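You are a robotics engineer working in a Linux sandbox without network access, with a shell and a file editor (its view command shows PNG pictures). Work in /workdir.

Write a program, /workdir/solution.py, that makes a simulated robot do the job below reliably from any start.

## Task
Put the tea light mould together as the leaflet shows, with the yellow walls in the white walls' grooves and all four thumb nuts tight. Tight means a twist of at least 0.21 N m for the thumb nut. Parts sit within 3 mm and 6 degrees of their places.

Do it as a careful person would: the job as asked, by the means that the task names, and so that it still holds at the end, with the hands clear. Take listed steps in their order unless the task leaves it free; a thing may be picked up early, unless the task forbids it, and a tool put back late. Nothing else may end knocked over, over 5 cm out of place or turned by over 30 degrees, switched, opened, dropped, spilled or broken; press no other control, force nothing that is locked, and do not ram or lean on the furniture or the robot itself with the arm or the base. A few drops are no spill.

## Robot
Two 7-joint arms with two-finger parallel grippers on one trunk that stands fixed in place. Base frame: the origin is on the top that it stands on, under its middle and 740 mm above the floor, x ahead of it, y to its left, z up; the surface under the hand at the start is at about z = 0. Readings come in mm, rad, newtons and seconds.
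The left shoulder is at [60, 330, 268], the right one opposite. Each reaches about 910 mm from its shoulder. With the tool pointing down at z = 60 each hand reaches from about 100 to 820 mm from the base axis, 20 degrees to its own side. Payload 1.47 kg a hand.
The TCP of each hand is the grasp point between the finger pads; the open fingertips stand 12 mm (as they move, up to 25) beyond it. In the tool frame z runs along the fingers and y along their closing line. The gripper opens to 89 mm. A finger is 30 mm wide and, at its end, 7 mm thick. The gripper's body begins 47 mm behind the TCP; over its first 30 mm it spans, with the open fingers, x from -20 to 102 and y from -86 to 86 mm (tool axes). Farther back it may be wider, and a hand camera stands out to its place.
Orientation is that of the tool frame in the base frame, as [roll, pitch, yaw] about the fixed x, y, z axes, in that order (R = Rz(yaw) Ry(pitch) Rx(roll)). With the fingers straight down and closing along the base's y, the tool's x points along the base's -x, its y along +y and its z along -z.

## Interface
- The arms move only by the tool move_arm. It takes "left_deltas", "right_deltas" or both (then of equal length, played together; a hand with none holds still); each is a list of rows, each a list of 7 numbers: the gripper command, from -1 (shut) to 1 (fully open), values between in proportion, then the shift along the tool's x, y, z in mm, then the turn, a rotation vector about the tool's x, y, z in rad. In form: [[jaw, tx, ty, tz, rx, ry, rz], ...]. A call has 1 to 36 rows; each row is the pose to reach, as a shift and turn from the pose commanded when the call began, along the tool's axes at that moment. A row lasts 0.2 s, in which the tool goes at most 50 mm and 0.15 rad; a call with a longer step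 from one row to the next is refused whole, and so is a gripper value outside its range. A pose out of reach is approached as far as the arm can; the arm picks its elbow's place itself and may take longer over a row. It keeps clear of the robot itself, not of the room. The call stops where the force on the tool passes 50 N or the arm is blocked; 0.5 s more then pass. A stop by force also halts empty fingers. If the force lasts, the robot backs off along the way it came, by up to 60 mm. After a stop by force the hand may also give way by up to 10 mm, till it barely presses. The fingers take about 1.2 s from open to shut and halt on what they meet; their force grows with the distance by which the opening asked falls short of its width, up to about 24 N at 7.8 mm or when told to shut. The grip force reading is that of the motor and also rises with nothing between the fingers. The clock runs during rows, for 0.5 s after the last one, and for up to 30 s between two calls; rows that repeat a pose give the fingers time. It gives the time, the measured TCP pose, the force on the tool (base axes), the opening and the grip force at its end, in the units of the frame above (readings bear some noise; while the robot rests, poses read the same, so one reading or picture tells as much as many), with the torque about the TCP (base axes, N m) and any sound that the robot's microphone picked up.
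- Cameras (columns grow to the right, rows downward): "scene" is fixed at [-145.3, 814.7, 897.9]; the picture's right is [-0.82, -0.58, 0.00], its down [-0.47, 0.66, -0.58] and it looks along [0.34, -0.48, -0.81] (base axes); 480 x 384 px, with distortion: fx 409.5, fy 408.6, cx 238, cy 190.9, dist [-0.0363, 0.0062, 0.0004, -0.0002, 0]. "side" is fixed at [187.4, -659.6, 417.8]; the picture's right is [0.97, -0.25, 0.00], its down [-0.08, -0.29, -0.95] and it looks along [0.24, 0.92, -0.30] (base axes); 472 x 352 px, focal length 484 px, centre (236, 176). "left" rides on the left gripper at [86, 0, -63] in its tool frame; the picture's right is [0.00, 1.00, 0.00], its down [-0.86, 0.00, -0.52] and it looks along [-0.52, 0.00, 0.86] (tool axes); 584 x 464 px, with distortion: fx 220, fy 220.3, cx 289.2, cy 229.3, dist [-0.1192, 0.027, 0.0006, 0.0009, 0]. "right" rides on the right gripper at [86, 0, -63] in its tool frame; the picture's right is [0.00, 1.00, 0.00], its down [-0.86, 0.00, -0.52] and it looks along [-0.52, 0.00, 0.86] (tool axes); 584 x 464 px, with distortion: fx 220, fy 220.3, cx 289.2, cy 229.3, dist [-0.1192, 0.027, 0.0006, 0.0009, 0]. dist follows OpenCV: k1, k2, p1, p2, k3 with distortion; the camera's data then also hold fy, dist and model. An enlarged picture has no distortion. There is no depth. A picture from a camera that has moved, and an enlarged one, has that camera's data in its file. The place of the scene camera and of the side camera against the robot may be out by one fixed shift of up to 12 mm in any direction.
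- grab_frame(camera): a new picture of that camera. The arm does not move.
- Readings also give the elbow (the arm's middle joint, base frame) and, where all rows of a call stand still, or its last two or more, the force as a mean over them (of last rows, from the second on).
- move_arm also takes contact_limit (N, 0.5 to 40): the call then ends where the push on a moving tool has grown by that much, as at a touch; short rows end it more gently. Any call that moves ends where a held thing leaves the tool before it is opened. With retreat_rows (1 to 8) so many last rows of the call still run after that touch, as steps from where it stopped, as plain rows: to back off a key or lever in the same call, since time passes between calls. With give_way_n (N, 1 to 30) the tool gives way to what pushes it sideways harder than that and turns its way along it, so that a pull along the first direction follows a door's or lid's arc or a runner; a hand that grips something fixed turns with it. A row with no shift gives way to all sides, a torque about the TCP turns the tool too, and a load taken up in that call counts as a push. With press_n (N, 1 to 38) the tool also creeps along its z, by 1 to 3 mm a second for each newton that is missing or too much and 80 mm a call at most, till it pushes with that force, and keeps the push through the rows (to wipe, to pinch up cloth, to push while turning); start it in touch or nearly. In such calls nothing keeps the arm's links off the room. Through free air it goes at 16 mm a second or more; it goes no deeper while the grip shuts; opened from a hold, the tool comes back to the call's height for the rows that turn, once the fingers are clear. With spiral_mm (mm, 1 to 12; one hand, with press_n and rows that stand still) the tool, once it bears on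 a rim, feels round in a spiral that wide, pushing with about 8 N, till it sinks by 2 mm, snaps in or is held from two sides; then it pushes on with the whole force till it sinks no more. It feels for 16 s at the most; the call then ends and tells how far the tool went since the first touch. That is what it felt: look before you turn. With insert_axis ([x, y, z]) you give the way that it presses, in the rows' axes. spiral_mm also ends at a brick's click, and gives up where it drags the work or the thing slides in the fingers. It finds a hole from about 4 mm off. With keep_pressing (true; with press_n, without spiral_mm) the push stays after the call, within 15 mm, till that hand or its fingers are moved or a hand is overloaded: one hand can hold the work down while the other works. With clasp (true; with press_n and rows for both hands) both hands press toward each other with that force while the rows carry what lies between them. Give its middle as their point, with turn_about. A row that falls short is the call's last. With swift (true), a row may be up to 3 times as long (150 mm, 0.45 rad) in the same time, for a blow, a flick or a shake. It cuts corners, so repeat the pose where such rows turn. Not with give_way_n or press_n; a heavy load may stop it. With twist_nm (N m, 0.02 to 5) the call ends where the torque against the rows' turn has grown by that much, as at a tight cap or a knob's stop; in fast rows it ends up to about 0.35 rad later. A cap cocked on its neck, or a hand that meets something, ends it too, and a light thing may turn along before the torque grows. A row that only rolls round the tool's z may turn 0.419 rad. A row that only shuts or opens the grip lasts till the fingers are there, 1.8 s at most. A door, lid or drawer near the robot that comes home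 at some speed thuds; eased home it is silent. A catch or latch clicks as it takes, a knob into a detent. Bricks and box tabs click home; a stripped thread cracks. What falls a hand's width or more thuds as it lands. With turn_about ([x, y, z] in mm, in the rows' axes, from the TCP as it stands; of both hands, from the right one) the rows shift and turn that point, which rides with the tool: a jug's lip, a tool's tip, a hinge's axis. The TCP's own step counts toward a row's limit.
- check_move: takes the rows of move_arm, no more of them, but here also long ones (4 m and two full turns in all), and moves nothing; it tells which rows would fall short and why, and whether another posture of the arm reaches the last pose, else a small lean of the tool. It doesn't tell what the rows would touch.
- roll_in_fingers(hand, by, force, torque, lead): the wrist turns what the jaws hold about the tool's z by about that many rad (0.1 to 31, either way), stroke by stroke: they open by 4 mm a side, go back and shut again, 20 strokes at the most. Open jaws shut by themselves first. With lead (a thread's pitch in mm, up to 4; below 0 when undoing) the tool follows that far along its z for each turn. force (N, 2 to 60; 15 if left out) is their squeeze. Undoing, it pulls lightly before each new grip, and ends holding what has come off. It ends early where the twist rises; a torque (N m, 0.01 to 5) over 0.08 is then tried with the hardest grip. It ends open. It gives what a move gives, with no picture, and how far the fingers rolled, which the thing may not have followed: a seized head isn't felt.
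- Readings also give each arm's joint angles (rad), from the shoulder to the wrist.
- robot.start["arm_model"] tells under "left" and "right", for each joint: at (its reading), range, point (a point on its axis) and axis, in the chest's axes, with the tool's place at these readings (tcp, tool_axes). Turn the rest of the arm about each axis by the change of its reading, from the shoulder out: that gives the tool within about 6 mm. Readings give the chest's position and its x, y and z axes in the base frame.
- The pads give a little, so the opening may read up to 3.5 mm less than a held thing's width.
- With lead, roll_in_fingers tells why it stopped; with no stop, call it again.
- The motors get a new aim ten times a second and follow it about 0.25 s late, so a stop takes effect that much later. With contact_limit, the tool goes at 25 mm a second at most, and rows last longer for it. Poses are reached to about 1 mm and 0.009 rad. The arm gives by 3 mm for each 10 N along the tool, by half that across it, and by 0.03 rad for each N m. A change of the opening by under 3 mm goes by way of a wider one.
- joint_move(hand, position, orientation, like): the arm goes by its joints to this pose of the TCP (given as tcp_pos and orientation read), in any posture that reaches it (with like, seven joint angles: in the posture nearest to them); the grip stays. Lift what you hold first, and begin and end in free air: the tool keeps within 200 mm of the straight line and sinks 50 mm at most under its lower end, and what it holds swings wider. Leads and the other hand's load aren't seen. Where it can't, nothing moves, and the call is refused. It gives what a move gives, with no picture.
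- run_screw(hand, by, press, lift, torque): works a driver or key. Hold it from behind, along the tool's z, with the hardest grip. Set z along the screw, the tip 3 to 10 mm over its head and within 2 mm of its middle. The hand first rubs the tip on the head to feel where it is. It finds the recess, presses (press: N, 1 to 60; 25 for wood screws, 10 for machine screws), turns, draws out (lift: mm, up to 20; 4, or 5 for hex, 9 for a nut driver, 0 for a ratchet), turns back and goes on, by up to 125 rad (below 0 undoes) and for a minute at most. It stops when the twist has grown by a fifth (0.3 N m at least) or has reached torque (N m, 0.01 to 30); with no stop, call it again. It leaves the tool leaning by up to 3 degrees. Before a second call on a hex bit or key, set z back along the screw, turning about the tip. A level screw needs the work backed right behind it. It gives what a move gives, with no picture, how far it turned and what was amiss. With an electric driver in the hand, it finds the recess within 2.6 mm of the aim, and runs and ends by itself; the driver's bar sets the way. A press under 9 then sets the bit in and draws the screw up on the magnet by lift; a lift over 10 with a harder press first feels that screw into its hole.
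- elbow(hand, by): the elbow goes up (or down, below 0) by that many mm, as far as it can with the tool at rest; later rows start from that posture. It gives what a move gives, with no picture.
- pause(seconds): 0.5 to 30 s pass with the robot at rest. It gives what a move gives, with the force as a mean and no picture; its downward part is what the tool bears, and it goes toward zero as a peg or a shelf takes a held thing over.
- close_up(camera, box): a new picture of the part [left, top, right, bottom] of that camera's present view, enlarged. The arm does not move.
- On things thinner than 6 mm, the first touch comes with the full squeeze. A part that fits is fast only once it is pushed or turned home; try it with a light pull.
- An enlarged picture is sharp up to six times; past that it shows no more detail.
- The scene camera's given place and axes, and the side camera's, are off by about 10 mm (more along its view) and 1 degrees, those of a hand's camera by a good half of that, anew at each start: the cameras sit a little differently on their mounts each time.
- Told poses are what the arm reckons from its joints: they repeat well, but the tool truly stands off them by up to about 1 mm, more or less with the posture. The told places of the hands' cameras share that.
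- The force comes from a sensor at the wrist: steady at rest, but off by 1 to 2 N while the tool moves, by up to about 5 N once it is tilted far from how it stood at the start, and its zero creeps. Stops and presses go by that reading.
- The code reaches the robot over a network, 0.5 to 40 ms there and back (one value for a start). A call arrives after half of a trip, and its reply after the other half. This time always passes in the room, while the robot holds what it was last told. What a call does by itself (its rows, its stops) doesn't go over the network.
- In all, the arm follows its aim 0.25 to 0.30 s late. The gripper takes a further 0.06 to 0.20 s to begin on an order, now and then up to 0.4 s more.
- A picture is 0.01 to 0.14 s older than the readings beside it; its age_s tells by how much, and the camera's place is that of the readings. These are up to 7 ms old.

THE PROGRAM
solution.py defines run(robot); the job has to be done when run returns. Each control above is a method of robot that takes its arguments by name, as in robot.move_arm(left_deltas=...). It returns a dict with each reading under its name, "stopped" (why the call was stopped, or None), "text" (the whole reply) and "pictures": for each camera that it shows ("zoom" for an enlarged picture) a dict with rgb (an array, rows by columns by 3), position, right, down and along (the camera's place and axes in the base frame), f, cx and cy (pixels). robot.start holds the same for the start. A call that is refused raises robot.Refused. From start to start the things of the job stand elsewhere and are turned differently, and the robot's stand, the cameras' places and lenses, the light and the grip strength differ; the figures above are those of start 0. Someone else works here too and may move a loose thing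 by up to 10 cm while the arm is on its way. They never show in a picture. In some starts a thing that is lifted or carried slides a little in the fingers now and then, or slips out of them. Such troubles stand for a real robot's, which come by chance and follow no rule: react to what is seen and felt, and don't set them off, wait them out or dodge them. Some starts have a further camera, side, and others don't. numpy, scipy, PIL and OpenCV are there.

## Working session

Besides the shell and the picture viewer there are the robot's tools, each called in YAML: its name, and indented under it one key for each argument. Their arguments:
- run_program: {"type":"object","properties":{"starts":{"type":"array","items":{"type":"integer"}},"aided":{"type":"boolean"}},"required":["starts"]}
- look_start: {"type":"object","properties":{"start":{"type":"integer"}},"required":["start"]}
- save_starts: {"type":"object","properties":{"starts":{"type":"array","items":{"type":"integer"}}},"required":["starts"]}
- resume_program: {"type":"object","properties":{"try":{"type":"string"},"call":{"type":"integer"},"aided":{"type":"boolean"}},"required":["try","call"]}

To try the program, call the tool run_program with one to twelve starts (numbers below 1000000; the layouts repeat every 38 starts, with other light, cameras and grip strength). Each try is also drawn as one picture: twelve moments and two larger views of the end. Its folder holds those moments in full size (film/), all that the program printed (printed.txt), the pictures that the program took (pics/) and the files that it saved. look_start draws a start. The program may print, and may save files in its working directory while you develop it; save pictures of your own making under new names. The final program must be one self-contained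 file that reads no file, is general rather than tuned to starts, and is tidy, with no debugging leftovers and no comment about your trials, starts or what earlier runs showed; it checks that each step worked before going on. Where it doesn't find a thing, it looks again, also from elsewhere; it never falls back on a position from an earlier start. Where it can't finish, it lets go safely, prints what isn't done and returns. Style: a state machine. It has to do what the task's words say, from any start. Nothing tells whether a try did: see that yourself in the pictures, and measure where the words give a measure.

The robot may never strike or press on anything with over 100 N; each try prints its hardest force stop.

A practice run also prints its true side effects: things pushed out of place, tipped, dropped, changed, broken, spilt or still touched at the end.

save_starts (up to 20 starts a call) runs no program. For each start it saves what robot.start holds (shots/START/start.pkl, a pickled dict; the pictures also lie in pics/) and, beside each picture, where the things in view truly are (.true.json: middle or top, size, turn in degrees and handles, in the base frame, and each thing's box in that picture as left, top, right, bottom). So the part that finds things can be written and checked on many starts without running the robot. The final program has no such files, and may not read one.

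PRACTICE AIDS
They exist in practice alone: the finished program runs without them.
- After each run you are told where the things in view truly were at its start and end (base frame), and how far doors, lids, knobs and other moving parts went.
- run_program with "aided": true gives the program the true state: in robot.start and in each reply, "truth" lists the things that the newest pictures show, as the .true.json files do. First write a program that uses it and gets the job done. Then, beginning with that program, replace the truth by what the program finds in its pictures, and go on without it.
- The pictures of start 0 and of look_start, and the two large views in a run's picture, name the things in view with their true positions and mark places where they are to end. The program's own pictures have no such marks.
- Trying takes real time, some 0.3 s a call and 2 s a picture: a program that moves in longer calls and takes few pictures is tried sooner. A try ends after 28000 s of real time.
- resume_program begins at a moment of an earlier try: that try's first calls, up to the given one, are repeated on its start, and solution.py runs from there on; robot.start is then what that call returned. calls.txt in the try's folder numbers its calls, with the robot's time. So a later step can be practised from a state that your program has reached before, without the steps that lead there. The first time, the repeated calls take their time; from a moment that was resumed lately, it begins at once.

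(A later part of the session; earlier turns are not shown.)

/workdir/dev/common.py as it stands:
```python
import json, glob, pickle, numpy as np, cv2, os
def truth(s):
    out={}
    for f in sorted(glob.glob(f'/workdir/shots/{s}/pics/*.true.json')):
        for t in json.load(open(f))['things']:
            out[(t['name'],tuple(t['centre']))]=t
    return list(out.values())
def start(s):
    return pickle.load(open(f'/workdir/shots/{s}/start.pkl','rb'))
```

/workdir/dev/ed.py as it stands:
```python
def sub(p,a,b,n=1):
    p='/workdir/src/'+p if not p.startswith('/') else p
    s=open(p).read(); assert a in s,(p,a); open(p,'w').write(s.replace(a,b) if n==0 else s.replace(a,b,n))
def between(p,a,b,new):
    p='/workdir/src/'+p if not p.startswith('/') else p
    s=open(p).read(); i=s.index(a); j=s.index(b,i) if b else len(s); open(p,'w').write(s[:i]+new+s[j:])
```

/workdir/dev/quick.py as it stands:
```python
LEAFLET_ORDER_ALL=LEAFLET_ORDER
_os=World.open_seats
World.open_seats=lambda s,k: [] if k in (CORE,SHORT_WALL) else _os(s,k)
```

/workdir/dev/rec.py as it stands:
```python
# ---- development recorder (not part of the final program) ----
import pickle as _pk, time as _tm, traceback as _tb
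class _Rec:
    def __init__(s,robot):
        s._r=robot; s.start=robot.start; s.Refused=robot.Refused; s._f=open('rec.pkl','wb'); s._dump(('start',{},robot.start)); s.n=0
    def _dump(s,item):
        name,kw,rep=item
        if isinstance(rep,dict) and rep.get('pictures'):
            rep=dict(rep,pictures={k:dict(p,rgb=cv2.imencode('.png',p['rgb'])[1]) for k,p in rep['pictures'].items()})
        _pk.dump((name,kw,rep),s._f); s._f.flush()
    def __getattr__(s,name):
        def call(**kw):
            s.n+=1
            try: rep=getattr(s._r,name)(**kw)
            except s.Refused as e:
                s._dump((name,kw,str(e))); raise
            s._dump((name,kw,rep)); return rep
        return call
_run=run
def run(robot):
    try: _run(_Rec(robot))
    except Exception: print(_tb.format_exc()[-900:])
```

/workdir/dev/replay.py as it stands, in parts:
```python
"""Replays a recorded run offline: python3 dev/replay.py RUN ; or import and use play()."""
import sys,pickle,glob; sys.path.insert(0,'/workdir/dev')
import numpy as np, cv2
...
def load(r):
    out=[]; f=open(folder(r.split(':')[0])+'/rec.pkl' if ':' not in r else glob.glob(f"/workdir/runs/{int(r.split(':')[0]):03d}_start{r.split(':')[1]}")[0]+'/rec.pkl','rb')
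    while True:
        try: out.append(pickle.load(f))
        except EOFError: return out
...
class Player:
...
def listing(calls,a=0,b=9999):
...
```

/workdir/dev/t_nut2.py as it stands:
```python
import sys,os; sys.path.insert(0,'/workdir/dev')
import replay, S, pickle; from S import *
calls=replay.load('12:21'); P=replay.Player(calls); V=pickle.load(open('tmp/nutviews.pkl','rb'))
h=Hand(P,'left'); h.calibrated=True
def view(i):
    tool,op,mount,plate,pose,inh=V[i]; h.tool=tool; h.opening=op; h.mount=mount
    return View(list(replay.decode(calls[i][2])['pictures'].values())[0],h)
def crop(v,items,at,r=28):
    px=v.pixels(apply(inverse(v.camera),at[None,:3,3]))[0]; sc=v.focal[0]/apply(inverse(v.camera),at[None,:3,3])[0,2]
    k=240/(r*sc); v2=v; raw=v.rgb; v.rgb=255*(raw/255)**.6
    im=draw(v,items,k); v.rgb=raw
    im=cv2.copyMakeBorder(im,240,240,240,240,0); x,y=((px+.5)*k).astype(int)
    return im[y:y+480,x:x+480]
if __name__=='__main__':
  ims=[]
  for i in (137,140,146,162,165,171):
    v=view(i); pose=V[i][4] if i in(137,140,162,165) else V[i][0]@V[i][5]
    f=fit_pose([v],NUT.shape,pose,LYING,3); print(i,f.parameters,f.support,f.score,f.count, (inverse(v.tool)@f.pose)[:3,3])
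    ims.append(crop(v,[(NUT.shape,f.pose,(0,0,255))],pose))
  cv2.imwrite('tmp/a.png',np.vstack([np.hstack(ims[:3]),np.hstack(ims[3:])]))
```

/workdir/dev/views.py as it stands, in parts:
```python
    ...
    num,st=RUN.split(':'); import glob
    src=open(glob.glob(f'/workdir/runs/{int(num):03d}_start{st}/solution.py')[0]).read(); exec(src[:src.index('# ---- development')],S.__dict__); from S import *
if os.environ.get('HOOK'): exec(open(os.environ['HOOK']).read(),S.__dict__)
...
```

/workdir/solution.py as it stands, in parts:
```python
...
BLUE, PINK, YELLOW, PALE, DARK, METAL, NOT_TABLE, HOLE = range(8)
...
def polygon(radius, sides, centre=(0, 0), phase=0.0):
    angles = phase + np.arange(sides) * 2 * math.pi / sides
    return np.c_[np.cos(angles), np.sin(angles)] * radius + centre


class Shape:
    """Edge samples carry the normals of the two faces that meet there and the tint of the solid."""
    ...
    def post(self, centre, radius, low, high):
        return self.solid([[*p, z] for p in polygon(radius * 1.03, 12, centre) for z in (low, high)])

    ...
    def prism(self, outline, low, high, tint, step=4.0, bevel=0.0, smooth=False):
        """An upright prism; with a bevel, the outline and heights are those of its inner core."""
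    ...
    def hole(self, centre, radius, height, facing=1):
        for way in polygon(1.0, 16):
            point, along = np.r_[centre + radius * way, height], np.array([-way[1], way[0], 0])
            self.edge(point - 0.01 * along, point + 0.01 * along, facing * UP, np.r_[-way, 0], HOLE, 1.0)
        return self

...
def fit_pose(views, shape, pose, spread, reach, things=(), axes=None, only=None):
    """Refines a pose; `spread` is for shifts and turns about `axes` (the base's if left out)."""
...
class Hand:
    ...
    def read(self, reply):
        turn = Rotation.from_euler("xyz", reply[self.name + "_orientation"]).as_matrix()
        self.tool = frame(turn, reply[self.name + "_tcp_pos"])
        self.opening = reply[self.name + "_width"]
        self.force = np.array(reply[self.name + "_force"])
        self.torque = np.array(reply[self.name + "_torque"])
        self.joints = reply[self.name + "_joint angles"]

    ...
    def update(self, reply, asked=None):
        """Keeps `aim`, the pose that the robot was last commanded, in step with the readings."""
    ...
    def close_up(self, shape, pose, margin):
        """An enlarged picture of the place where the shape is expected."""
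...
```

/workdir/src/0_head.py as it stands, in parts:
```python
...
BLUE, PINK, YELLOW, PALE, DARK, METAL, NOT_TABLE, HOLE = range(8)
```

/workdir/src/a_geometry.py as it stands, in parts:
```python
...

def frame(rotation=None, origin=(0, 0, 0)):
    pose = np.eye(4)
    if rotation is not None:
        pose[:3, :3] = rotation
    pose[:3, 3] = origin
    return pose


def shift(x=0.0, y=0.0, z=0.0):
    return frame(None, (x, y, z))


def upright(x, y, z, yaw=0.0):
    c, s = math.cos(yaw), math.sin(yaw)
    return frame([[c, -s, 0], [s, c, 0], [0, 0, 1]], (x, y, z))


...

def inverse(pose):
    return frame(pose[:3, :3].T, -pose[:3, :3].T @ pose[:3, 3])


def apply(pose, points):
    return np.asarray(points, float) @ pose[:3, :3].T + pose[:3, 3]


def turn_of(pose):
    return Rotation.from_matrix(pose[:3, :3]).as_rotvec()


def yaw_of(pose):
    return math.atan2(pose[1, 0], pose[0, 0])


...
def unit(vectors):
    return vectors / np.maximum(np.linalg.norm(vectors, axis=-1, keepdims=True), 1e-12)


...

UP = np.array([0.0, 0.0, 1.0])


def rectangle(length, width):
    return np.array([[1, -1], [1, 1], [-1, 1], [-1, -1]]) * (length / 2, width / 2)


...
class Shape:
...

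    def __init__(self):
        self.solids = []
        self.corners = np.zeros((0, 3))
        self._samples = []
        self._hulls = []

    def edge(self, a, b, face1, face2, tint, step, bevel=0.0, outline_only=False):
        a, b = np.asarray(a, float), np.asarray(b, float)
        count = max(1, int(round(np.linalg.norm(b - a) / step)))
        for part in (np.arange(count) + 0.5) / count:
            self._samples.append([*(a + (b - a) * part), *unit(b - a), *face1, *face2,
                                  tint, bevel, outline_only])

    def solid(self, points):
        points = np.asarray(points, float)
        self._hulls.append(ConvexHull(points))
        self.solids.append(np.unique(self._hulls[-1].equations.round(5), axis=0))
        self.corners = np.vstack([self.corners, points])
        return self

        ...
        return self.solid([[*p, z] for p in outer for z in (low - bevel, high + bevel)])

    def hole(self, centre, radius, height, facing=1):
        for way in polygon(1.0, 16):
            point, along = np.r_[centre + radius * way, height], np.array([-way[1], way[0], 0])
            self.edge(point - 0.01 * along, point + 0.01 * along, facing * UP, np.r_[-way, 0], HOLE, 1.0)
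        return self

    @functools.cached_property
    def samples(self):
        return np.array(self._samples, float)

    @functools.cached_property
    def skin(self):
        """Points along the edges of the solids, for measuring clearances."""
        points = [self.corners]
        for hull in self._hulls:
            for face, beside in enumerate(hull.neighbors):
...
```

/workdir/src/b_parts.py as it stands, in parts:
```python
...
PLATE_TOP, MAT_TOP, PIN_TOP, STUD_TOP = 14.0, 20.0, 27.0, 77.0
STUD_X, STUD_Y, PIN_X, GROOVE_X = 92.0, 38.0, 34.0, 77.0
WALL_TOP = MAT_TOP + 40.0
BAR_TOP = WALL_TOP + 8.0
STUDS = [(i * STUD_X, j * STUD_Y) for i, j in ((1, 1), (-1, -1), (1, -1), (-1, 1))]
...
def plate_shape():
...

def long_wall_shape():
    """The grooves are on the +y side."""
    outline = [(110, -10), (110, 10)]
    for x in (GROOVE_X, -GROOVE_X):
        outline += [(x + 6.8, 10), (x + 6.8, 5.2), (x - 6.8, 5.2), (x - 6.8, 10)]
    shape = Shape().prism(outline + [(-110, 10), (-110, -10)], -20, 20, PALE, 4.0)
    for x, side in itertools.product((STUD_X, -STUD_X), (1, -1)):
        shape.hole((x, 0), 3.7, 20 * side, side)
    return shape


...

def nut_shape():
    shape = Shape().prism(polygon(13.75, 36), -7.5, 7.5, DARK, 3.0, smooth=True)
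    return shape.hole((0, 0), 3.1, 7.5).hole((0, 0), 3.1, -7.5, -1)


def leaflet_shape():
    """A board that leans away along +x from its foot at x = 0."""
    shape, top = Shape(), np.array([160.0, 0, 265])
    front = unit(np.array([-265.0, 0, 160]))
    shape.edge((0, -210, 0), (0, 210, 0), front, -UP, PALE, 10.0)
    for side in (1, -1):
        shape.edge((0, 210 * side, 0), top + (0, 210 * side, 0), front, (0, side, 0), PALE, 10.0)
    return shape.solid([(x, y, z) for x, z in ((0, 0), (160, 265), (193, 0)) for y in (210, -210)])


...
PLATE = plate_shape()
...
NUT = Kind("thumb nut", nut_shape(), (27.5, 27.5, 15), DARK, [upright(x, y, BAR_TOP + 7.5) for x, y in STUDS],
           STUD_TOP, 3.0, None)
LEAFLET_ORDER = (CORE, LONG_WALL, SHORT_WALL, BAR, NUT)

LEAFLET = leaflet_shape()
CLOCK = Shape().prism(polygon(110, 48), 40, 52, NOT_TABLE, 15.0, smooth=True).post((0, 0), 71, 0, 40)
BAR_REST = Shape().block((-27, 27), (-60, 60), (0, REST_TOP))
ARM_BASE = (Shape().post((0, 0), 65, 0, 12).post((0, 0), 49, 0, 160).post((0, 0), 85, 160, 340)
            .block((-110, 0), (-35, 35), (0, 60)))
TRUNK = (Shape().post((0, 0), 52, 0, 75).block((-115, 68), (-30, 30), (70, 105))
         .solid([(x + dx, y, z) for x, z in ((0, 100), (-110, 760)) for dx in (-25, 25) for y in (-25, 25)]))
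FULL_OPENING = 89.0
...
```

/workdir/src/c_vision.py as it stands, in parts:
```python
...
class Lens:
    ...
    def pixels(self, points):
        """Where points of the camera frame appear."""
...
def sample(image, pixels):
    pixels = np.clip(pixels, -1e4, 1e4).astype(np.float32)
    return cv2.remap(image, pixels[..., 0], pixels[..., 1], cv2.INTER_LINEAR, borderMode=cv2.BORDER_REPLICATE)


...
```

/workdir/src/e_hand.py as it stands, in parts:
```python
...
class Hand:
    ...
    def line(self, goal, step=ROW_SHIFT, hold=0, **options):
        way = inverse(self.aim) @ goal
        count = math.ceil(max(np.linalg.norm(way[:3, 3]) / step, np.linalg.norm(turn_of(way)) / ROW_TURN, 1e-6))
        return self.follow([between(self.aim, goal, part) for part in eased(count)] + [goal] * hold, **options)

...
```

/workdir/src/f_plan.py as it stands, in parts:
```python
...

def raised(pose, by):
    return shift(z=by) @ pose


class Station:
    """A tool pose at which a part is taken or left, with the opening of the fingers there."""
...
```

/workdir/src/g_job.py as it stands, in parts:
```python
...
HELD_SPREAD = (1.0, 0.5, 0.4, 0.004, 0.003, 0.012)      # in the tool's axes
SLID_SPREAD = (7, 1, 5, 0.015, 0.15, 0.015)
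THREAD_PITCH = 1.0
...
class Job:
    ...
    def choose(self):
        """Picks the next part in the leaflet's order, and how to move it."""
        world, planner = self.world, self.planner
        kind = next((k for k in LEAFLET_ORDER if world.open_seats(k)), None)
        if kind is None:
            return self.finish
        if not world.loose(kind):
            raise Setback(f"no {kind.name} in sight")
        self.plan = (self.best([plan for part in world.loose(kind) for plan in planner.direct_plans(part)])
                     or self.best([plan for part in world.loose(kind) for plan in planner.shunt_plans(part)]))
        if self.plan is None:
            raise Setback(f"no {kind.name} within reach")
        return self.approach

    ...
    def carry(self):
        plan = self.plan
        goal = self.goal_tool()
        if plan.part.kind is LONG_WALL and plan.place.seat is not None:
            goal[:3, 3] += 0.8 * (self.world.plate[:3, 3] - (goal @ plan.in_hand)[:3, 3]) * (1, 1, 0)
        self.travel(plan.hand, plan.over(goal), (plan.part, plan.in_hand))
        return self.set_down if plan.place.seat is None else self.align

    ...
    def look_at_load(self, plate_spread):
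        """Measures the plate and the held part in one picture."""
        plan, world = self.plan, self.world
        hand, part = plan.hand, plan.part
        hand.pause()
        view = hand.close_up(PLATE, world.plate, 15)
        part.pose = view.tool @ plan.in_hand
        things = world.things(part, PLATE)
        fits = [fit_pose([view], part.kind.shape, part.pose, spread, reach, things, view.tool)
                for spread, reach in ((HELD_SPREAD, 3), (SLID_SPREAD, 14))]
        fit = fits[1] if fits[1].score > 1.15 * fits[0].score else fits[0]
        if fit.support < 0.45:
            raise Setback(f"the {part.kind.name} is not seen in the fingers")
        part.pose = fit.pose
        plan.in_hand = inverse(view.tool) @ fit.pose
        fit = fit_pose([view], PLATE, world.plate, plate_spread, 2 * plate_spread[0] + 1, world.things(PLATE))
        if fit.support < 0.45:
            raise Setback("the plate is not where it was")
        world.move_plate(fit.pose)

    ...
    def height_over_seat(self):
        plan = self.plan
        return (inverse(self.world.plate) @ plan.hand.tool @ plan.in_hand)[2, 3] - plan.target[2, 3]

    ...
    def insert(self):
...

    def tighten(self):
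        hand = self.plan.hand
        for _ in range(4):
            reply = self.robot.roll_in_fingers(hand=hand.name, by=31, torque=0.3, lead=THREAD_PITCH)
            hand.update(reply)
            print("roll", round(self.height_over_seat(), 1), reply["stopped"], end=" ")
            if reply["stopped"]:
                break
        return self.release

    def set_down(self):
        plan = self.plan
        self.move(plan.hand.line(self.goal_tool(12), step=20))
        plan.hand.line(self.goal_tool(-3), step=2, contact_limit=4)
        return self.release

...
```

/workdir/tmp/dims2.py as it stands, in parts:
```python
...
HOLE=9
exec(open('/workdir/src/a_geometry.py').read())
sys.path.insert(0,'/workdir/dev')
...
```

```bash
cd /workdir && python3 - <<'E'
import sys; sys.path.insert(0,'dev')
from ed import *
between('b_parts.py','def nut_shape','def leaflet_shape','''def nut_shape():
    """A knob on a narrow hub."""
    shape = Shape().prism(polygon(13.7, 36), -3.5, 7.5, DARK, 3.0, smooth=True).post((0, 0), 7, -7.5, -3.5)
    return shape.hole((0, 0), 3.1, 7.5)


''')
sub('b_parts.py','STUD_TOP, 3.0, None)','STUD_TOP, 3.5, None)')
E
cat > dev/mkresume.py <<'E'
"""mkresume.py RUN:START call  -> dev/_state.py : job state at the first state boundary at or after that call (OWN source)."""
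import sys,os,io,glob,pickle,base64,zlib,types; sys.path.insert(0,'/workdir/dev')
import replay
RUN,at=sys.argv[1],int(sys.argv[2]); num,st=RUN.split(':')
src=open(glob.glob(f'/workdir/runs/{int(num):03d}_start{st}/solution.py')[0]).read()
i=src.index('# ---- development recorder'); j=src.index("print(_tb.format_exc()[-900:])")+len("print(_tb.format_exc()[-900:])")
m=types.ModuleType('M'); sys.modules['M']=m; ns=m.__dict__; exec(src[:i]+src[j:],ns)
P=replay.Player(replay.load(RUN)); Job=ns['Job']
class Got(BaseException): pass
names=[n for n in ('survey','choose','approach','grasp','carry','align','insert','tighten','release','verify','recover','finish','set_down','inspect','search') if hasattr(Job,n)]
def wrapf(n,f):
    def g(s):
        if P.n>=at: raise Got(s,n)
        return f(s)
    g.__name__=n; return g
for n in names: setattr(Job,n,wrapf(n,getattr(Job,n)))
try: ns['run'](P)
except Got as e: job,state=e.args
class Pk(pickle.Pickler):
    def persistent_id(s,o):
        if o is P: return 'robot'
        if isinstance(o,(ns['Shape'],ns['Kind'])):
            for k,v in ns.items():
                if v is o: return k
            for k,v in ns.items():
                if getattr(v,'shape',None) is o: return k+'.shape'
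            return 'None'
        if isinstance(o,ns['View']): return 'None'
f=io.BytesIO(); Pk(f).dump(job.__dict__)
open('/workdir/dev/_state.py','w').write(f'''# ---- resume hook ----
import pickle as _p2, io as _io, base64 as _b, zlib as _z
_STATE={base64.b64encode(zlib.compress(f.getvalue()))!r}
def _init(s,robot):
    class U(_p2.Unpickler):
        def persistent_load(u,k): return robot if k=='robot' else eval(k,globals())
        def find_class(u,mod,n): return globals()[n] if mod=='M' else super().find_class(mod,n)
    s.__dict__.update(U(_io.BytesIO(_z.decompress(_b.b64decode(_STATE)))).load())
    s._first=True
    if '_patch' in globals(): _patch(s)
Job.__init__=_init
_sv=Job.survey
def _survey(s):
    if s._first:
        s._first=False; return s.{state}
    return _sv(s)
_survey.__name__='survey'
Job.survey=_survey
''')
print('resume at call',P.n,'state',state,len(f.getvalue()))
E
python3 dev/mkresume.py 12:21 132 | tail -1
python3 - <<'E'
import sys; sys.path.insert(0,'/workdir/dev')
from ed import *
sub('g_job.py','''        fits = [fit_pose([view], part.kind.shape, part.pose, spread, reach, things, view.tool)
                for spread, reach in ((HELD_SPREAD, 3), (SLID_SPREAD, 14))]
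        fit = fits[1] if fits[1].score > 1.15 * fits[0].score else fits[0]
''','''        fit = fit_pose([view], part.kind.shape, part.pose, HELD_SPREAD, 3, things, view.tool)
        print("held", fit.parameters[:3].round(1), round(fit.support, 2), end=" ")
        if fit.support < 0.85:
            slid = fit_pose([view], part.kind.shape, part.pose, SLID_SPREAD, 14, things, view.tool)
            fit = slid if slid.score > 1.15 * fit.score else fit
''')
between('g_job.py','    def tighten','    def set_down','''    def tighten(self):
        hand = self.plan.hand
        for _ in range(4):
            reply = self.robot.roll_in_fingers(hand=hand.name, by=31, torque=0.3, lead=THREAD_PITCH)
            hand.update(reply)
            print("roll", round(self.height_over_seat(), 1), reply["t"], reply["text"].split("]]")[-1], end=" ")
            hand.close_up(PLATE, self.world.plate, 15)
            if reply["stopped"]:
                break
        return self.release

''')
E
python3 dev/build.py dev/rec.py dev/quick.py dev/_state.py
```

```text
resume at call 132 state choose 8283
1561 lines
```

resume_program:
  try: "012_start21"
  call: 132
  aided: true

```text
start 21: the program ran to its end; ended at 775 s after 141 calls; force stops 0; side effects: none; picture: runs/013_start21/film.png
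truly, at the start (base frame, mm): mould plate middle [377.0, 97.0, 39.0], turned -98.0 degrees; mould core middle [95.0, -96.0, 10.0], turned 157.0 degrees; long mould wall middle [473.0, 438.0, 20.0], turned -173.0 degrees; short mould wall middle [214.0, 146.0, 20.0], turned -36.0 degrees; clamp bar middle [292.0, -176.0, 16.0], turned -102.0 degrees; mould core middle [387.0, -91.0, 10.0], turned -78.0 degrees; long mould wall middle [274.0, 338.0, 20.0], turned 157.0 degrees; short mould wall middle [132.0, 73.0, 20.0], turned -21.0 degrees; clamp bar middle [276.0, -249.0, 16.0], turned -102.0 degrees; thumb nut middle [232.0, 77.0, 8.0], turned 120.0 degrees; thumb nut middle [451.0, -285.0, 8.0], turned 56.0 degrees; thumb nut middle [464.0, -115.0, 8.0], turned -63.0 degrees; thumb nut middle [219.0, -34.0, 8.0], turned 2.0 degrees; mould leaflet middle [623.0, 85.0, 133.0], turned -90.0 degrees; clamp bar rest middle [284.0, -213.0, 6.0], turned -102.0 degrees
truly, at the end (base frame, mm): mould plate middle [375.0, 99.0, 39.0], turned -99.0 degrees; mould core middle [95.0, -96.0, 10.0], turned 157.0 degrees; long mould wall middle [414.0, 92.0, 40.0], turned 80.0 degrees; short mould wall middle [214.0, 146.0, 20.0], turned -36.0 degrees; clamp bar middle [361.0, 8.0, 64.0], turned -100.0 degrees; mould core middle [387.0, -91.0, 10.0], turned -78.0 degrees; long mould wall middle [338.0, 104.0, 40.0], turned -99.0 degrees; short mould wall middle [132.0, 73.0, 20.0], turned -21.0 degrees; clamp bar middle [391.0, 189.0, 64.0], turned -99.0 degrees; thumb nut middle [323.0, 14.0, 75.0], turned 99.0 degrees; thumb nut middle [451.0, -285.0, 8.0], turned 56.0 degrees; thumb nut middle [398.0, 2.0, 75.0], turned -95.0 degrees; thumb nut middle [353.0, 196.0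, 75.0], turned 12.0 degrees; clamp bar rest middle [284.0, -213.0, 6.0], turned -102.0 degrees; resin clock face middle [336.0, -450.0, 46.0], turned -65.0 degrees
held [ 0.  -0.1 -0.3] 1.0 held [ 0.2 -0.  -0.2] 1.0 thumb nut left 6.4 roll 5.0 252.2 
fingers rolled: 18.326
strokes: 7 roll 2.9 313.9 
fingers rolled: 15.533
strokes: 6 roll 2.4 357.1 
fingers rolled: 4.067
strokes: 5
stopped: the twist at the wrist rose to the torque asked for seen [-0.4 -0.3  0.8] 1.0
held [ 0.1 -0.1 -0.3] 1.0 held [ 0.2  0.  -0.2] 1.0 thumb nut left 6.4 roll 4.2 444.8 
fingers rolled: 18.326
strokes: 7 roll 2.9 506.9 
fingers rolled: 15.708
strokes: 6 roll 2.3 542.4 
fingers rolled: 4.294
strokes: 4
stopped: the twist at the wrist rose to the torque asked for seen [ 0.3 -0.1  1. ] 1.0
held [ 0.   0.1 -0.1] 1.0 held [ 0.1 -0.1 -0.2] 1.0 thumb nut left 5.5 roll 3.9 629.6 
fingers rolled: 18.326
strokes: 7 roll 2.1 692.3 
fingers rolled: 15.882
strokes: 6 roll 1.0 728.1 
fingers rolled: 3.84
strokes: 4
stopped: the twist at the wrist rose to the torque asked for seen [0.  0.1 0.3] 1.0
Setback in choose: no thumb nut in sight
Setback in survey: the plate was not found
Setback in survey: the plate was not found
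Setback in survey: the plate was not found
```

```bash
cd /workdir; ls -la --time-style=full-iso runs/013_start21/ solution.py | cut -c30-; python3 dev/replay.py 13:21 18 30 | cut -c1-200
```

```text
7 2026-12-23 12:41:07.927099142 +0000 solution.py



 4096 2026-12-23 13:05:32.514924048 +0000 .
 4096 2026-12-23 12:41:46.430871926 +0000 ..
 5633 1970-01-01 00:00:00.000000000 +0000 calls.txt
 4096 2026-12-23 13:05:32.474924046 +0000 film
51233 1970-01-01 00:00:00.000000000 +0000 film.png
 4096 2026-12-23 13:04:48.213634586 +0000 pics
 1087 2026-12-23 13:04:50.334922506 +0000 printed.txt
19616 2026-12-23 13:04:48.234922429 +0000 rec.pkl
78747 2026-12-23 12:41:46.438188406 +0000 solution.py
18 close_up
19 move_ l 1  t187 [326.4, 12.6, 108.7] w 28.0 F [0.3, 0.0, -0.5] T [-0.01, 0.03, 0.01] 
20 move_ l 10 {'contact_limit': 6} t189 [325.8, 12.3, 102.4] w 28.0 F [-0.3, 0.2, 0.2] T [0.04, -0.01, -0.01] stopped in row 5 (left hand): the force on the tool changed by as much as was asked; the c
21 roll_ l  {'by': 31, 'torque': 0.3, 'lead': 1.0} t252 [325.3, 11.3, 101.0] w 42.0 F [0.3, 0.2, -0.2] T [-0.04, 0.04, 0.0] 
22 close_up
23 roll_ l  {'by': 31, 'torque': 0.3, 'lead': 1.0} t314 [322.9, 11.7, 98.9] w 42.0 F [0.2, 0.1, -0.1] T [-0.02, 0.03, 0.01] 
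24 close_up
25 roll_ l  {'by': 31, 'torque': 0.3, 'lead': 1.0} t357 [322.4, 14.1, 98.4] w 42.0 F [-0.2, 0.1, -0.4] T [-0.02, -0.03, 0.01] the twist at the wrist rose to the torque asked for
26 close_up
27 move_ l 1  t358 [322.4, 14.1, 98.3] w 43.2 F [-0.2, 0.3, -0.4] T [-0.05, -0.03, 0.01] 
28 move_ l 5  t360 [322.8, 14.6, 128.6] w 43.2 F [-0.2, 0.1, -0.2] T [-0.03, -0.03, 0.01] 
29 move_ l 2  t361 [322.0, 14.0, 149.7] w 43.2 F [-0.2, 0.3, -0.2] T [-0.04, -0.03, 0.01] 
30 close_up
```

View /workdir/runs/013_start21/film.png

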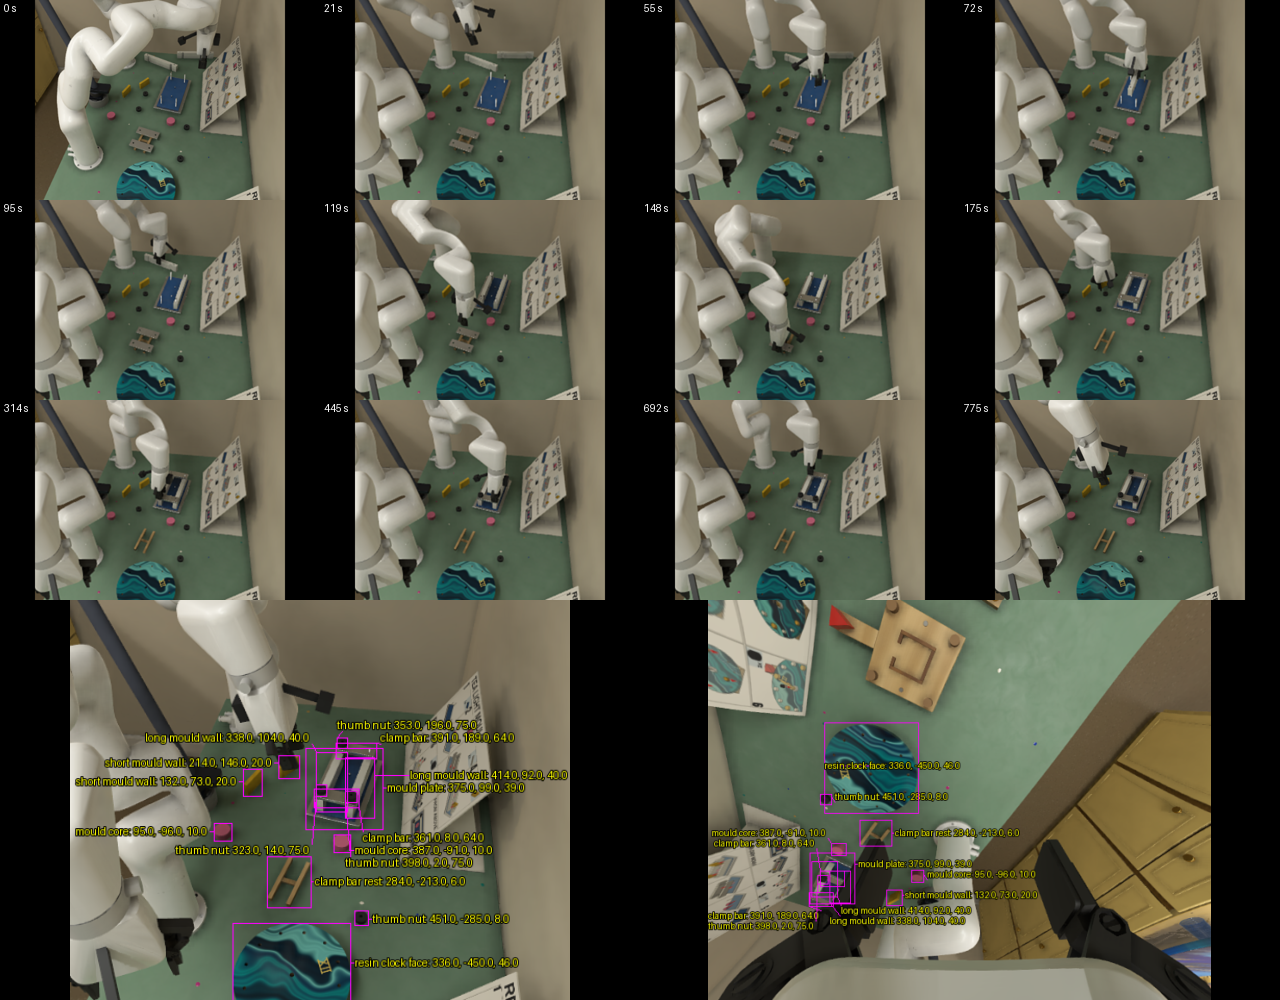

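```bash
cd /workdir && python3 - <<'E'
import sys; sys.path.insert(0,'dev')
import replay
for r in ('9:0','9:3','9:20','10:3','10:20','10:21','11:21','11:28'):
    c=replay.load(r)
    for i,(n,kw,rep) in enumerate(c):
        if isinstance(rep,dict) and rep.get('stopped') and 'left the tool' in rep['stopped']:
            print('==',r,i); replay.listing(c,i-3,i); print(rep['text'].split(']]')[-1][:400])
        if isinstance(rep,dict) and kw.get('spiral_mm'): print(r,i,'SPIRAL',rep['text'].split(']]')[-1][:300].replace('\n',' | '))
E
```

```text
10:3 57 SPIRAL  | stopped in row 4 (left hand): it sank and bears again, or is held from two sides; the commanded pose is now the measured one
== 10:3 250
247 move_ l 1  t309 [138.9, 197.2, 48.8] w 12.0 F [0.3, 0.3, -0.1] T [-0.05, 0.07, -0.01] 
248 move_ l 7  t311 [138.8, 197.9, 153.8] w 12.0 F [0.2, 0.3, -0.5] T [-0.06, 0.05, -0.01] 
250 move_ l 18  t314 [192.8, 194.6, 154.0] w 0.0 F [0.3, 0.3, 0.4] T [-0.04, 0.04, -0.02] stopped in row 9 (left hand): the held thing left the tool; the commanded pose is now the measured one

heard: thud
stopped in row 9 (left hand): the held thing left the tool; the commanded pose is now the measured one
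== 10:20 223
220 move_ l 12 {'contact_limit': 6} t269 [257.6, -332.9, 37.7] w 52.1 F [0.3, -0.1, -0.1] T [0.0, 0.04, 0.01] 
221 grab_frame
222 move_ l 1  t270 [257.6, -332.9, 37.6] w 35.9 F [0.2, -0.1, -0.2] T [-0.01, 0.02, 0.01] 
223 move_ l 6  t272 [257.4, -332.3, 130.5] w 0.0 F [0.3, -0.2, -0.2] T [0.02, 0.05, 0.0] stopped in row 6 (left hand): the held thing left the tool; the commanded pose is now the measured one

stopped in row 6 (left hand): the held thing left the tool; the commanded pose is now the measured one
10:21 57 SPIRAL  | stopped in row 4 (left hand): it sank and bears again, or is held from two sides; the commanded pose is now the measured one
10:21 87 SPIRAL  | stopped in row 4 (left hand): it sank and bears again, or is held from two sides; the commanded pose is now the measured one
10:21 136 SPIRAL  | stopped in row 4 (left hand): it sank and bears again, or is held from two sides; the commanded pose is now the measured one
```

```bash
cd /workdir && python3 - <<'E'
import sys; sys.path.insert(0,'/workdir/dev')
from ed import *

# ---------- geometry ----------
sub('a_geometry.py','''def inverse(pose):''','''def turned(axis, angle):
    return frame(cv2.Rodrigues(axis * angle)[0])


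def inverse(pose):''')
sub('a_geometry.py','''def frame(rotation=None''','''X_AXIS, Y_AXIS, UP = np.eye(3)


def frame(rotation=None''')
sub('a_geometry.py','''UP = np.array([0.0, 0.0, 1.0])


''','''
''')
sub('a_geometry.py','''def yaw_of(pose):''','''def angle_between(a, b):
    return float(np.linalg.norm(turn_of(inverse(a) @ b)))


def tilted(pose, old, new):
    """The pose turned about its own origin, the short way, so that direction `old` becomes `new`."""
    axis = np.cross(old, new)
    turn = turned(unit(axis), math.atan2(np.linalg.norm(axis), old @ new))
    return frame((turn @ pose)[:3, :3], pose[:3, 3])


def raised(pose, by):
    return shift(z=by) @ pose


def yaw_of(pose):''')
sub('f_plan.py','''def raised(pose, by):
    return shift(z=by) @ pose


''','')
sub('a_geometry.py','''    def __init__(self):
        self.solids = []''','''    def __init__(self, *tints):
        self.tints = tints          # those for which the whole shape can be mistaken
        self.solids = []''')
sub('a_geometry.py','''    @functools.cached_property
    def samples(self):''','''    def add(self, other, pose):
        for hull in other._hulls:
            self.solid(apply(pose, hull.points))
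        vectors = other.samples[:, :12].reshape(-1, 4, 3) @ pose[:3, :3].T
        vectors[:, 0] += pose[:3, 3]
        self._samples += np.c_[vectors.reshape(-1, 12), other.samples[:, 12:]].tolist()
        return self

    def bottom(self, pose):
        return apply(pose, self.corners)[:, 2].min()

    @functools.cached_property
    def samples(self):''')

# ---------- parts ----------
between('b_parts.py','def long_wall_shape','LEAFLET = leaflet_shape()','''def core_shape():
    shape = Shape(PINK).prism(polygon(19.5, 40), -9, 9, PINK, 3.0, bevel=0.5, smooth=True)
    return shape.hole((0, 0), 3.3, -9.5, -1)


def long_wall_shape():
    """The grooves are on the +y side."""
    outline = [(110, -10), (110, 10)]
    for x in (GROOVE_X, -GROOVE_X):
        outline += [(x + 6.8, 10), (x + 6.8, 5.2), (x - 6.8, 5.2), (x - 6.8, 10)]
    shape = Shape(PALE, METAL).prism(outline + [(-110, 10), (-110, -10)], -20, 20, PALE, 4.0)
    for x, side in itertools.product((STUD_X, -STUD_X), (1, -1)):
        shape.hole((x, 0), 3.7, 20 * side, side)
    return shape


def short_wall_shape():
    return Shape(YELLOW).prism(rectangle(62.6, 9.6), -18.8, 18.8, YELLOW, 2.5, bevel=1.2)


def bar_shape():
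    shape = Shape(PALE, METAL).prism(rectangle(104, 36), -4, 4, METAL, 3.0)
    for x, side in itertools.product((STUD_Y, -STUD_Y), (1, -1)):
        shape.hole((x, 0), 3.7, 4 * side, side)
    return shape


def nut_shape():
    """A knob on a narrow brass hub."""
    shape = Shape(DARK).prism(polygon(13.7, 36), -3.5, 7.5, DARK, 3.0, smooth=True).post((0, 0), 7, -7.5, -3.5)
    return shape.hole((0, 0), 3.1, 7.5)


def leaflet_shape():
    """A board that leans away along +x from its foot at x = 0."""
    shape, top = Shape(PALE, METAL, DARK, YELLOW), np.array([160.0, 0, 265])
    front = unit(np.array([-265.0, 0, 160]))
    shape.edge((0, -210, 0), (0, 210, 0), front, -UP, PALE, 10.0)
    for side in (1, -1):
        shape.edge((0, 210 * side, 0), top + (0, 210 * side, 0), front, (0, side, 0), PALE, 10.0)
    return shape.solid([(x, y, z) for x, z in ((0, 0), (160, 265), (193, 0)) for y in (210, -210)])


class Mark:
    """A feature that tells which way round a part is: its points differ in colour from plain ones."""

    def __init__(self, points, plain, facing, channels):
        self.points, self.plain = np.array(points, float), np.array(plain, float)
        self.facing, self.channels = facing, channels


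def ring(radius, height, count=8):
    return np.c_[polygon(radius, count), np.full(count, height)]


GROOVE_MARKS = [Mark([(x + dx, 7.6, 20 * side) for dx in (-3, 0, 3)], [(x + dx, 7.6, 20 * side) for dx in (-13, 14, -18)],
                     side * UP, (2, 2, 1)) for x in (GROOVE_X, -GROOVE_X) for side in (1, -1)]
HOLE_MARKS = [Mark(ring(1.0, -9.5, 4), ring(9.0, -9.5), -UP, (0, 0, 1))]
HUB_MARKS = [Mark(ring(5.3, -7.5), ring(11.5, -3.5), -UP, (0, 1, 0))]


class Kind:
    """A kind of part.  Its frame is at its middle, z up, and the fingers close along its y to seat it."""

    def __init__(self, name, shape, size, seats, entry, tip_height, symmetry, marks=()):
        self.name, self.shape, self.tint, self.seats = name, shape, shape.tints[0], seats
        self.size = np.array(size, float)
        self.length, self.width, self.height = size
        self.entry = entry              # height at which its underside first meets the mould
        self.tip_height = tip_height    # of the fingertips over its underside
        self.round = symmetry is None
        self.turns = np.arange(24) * math.pi / 12 if self.round else symmetry   # about z, leaving it the same
        self.marks = marks
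        self.flip = turned(Y_AXIS if self.round else UP, math.pi)               # what only the marks show

    @property
    def outline(self):
        return polygon(self.width / 2, 16) if self.round else rectangle(self.length, self.width)

    def regrips(self, up):
        """How often a part that lies with this direction of its own upward has to be turned to stand right."""
        axis = np.abs(up).argmax()
        if axis == 2:
            return 2 if self.round and up[2] < 0 else 0
        return 2 if axis == 1 and self.length > FULL_OPENING else 1


PLATE = plate_shape()
CORE = Kind("mould core", core_shape(), (40, 40, 19), [upright(s * PIN_X, 0, MAT_TOP + 9.5) for s in (1, -1)],
            PIN_TOP, 3.5, None, HOLE_MARKS)
LONG_WALL = Kind("long wall", long_wall_shape(), (220, 20, 40),
                 [upright(0, -STUD_Y, MAT_TOP + 20), upright(0, STUD_Y, MAT_TOP + 20, math.pi)],
                 STUD_TOP, 21.0, (0,), GROOVE_MARKS)
SHORT_WALL = Kind("short wall", short_wall_shape(), (65, 12, 40),
                  [upright(s * GROOVE_X, 0, MAT_TOP + 20, math.pi / 2) for s in (1, -1)], WALL_TOP, 21.0, (0, math.pi))
BAR = Kind("clamp bar", bar_shape(), (104, 36, 8),
           [upright(s * STUD_X, 0, WALL_TOP + 4, math.pi / 2) for s in (1, -1)], STUD_TOP, 1.5, (0, math.pi))
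NUT = Kind("thumb nut", nut_shape(), (27.4, 27.4, 15), [upright(x, y, BAR_TOP + 7.5) for x, y in STUDS],
           STUD_TOP, 3.5, None, HUB_MARKS)
LEAFLET_ORDER = (CORE, LONG_WALL, SHORT_WALL, BAR, NUT)

''')
sub('b_parts.py','shape = Shape(PALE, METAL).prism(rectangle(104','shape = Shape(METAL, PALE).prism(rectangle(104')
sub('b_parts.py','CLOCK = Shape()','CLOCK = Shape(DARK, PALE, METAL)')
sub('b_parts.py','ARM_BASE = (Shape()','ARM_BASE = (Shape(PALE, METAL)')
sub('b_parts.py','TRUNK = (Shape()','TRUNK = (Shape(DARK, PALE, METAL)')
E
grep -n "REST" src/*.py; python3 - <<'E'
import sys; sys.path.insert(0,'/workdir/dev')
import common
for t in common.truth(0):
    if 'rest' in t['name'] or 'plate' in t['name']: print(t)
s=common.start(0); print(s['arm_model']['left']['range'])
E
```

```text
src/b_parts.py:12:REST_TOP = 12.0
src/b_parts.py:128:BAR_REST = Shape().block((-27, 27), (-60, 60), (0, REST_TOP))
src/d_world.py:93:        for level in (REST_TOP, 0.0) if kind is BAR else (0.0,):
src/d_world.py:139:        bars = [p for p in self.loose(BAR) if p.pose[2, 3] > REST_TOP]
src/d_world.py:142:            self.rest = [(BAR_REST, upright(*middle, 0, yaw_of(bars[0].pose)))]
{'name': 'mould plate', 'centre': [316.0, 296.0, 39.0], 'size': [250.0, 140.0, 77.0], 'yaw': 85.0, 'tilt': 0, 'foot_top_z': [0.0, 77.0], 'box': [145, 180, 220, 256]}
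{'name': 'clamp bar rest', 'centre': [289.0, 22.0, 6.0], 'size': [120.0, 54.0, 12.0], 'yaw': -105.0, 'tilt': 0, 'foot_top_z': [0.0, 12.0], 'box': [166, 284, 206, 318]}
[[-3.05433, 3.05433], [-2.02458, 2.05949], [-3.05433, 3.05433], [-0.05236, 3.15905], [-3.05433, 3.05433], [-1.65806, 3.10669], [-3.05433, 3.05433]]
```

```bash
cd /workdir && python3 - <<'E'
import sys; sys.path.insert(0,'dev')
from t_nut2 import *
rest=upright(284,-213,0,math.radians(-102)+math.pi/2)
ims=[]
for i in (162,187,220,224):
    v=view(i)
    # top view rectification at z=12
    g=np.mgrid[-80:80:1/3.,-80:80:1/3.]
    pts=apply(rest,np.c_[g[1].ravel(),g[0].ravel(),np.full(g[0].size,12.)])
    px=v.pixels(apply(inverse(v.camera),pts)).reshape(480,480,2)
    im=np.ascontiguousarray(np.clip(sample(v.rgb,px),0,255).astype(np.uint8)[:,:,::-1])
    for k in range(-60,61,20):
        cv2.line(im,(240+3*k,0),(240+3*k,8),(0,0,255)); cv2.line(im,(0,240+3*k),(8,240+3*k),(0,0,255))
    cv2.rectangle(im,(240-81,60),(240+81,420),(0,0,255))
    ims.append(im)
cv2.imwrite('tmp/a.png',np.hstack(ims))
E
```

```text
(no output)
```

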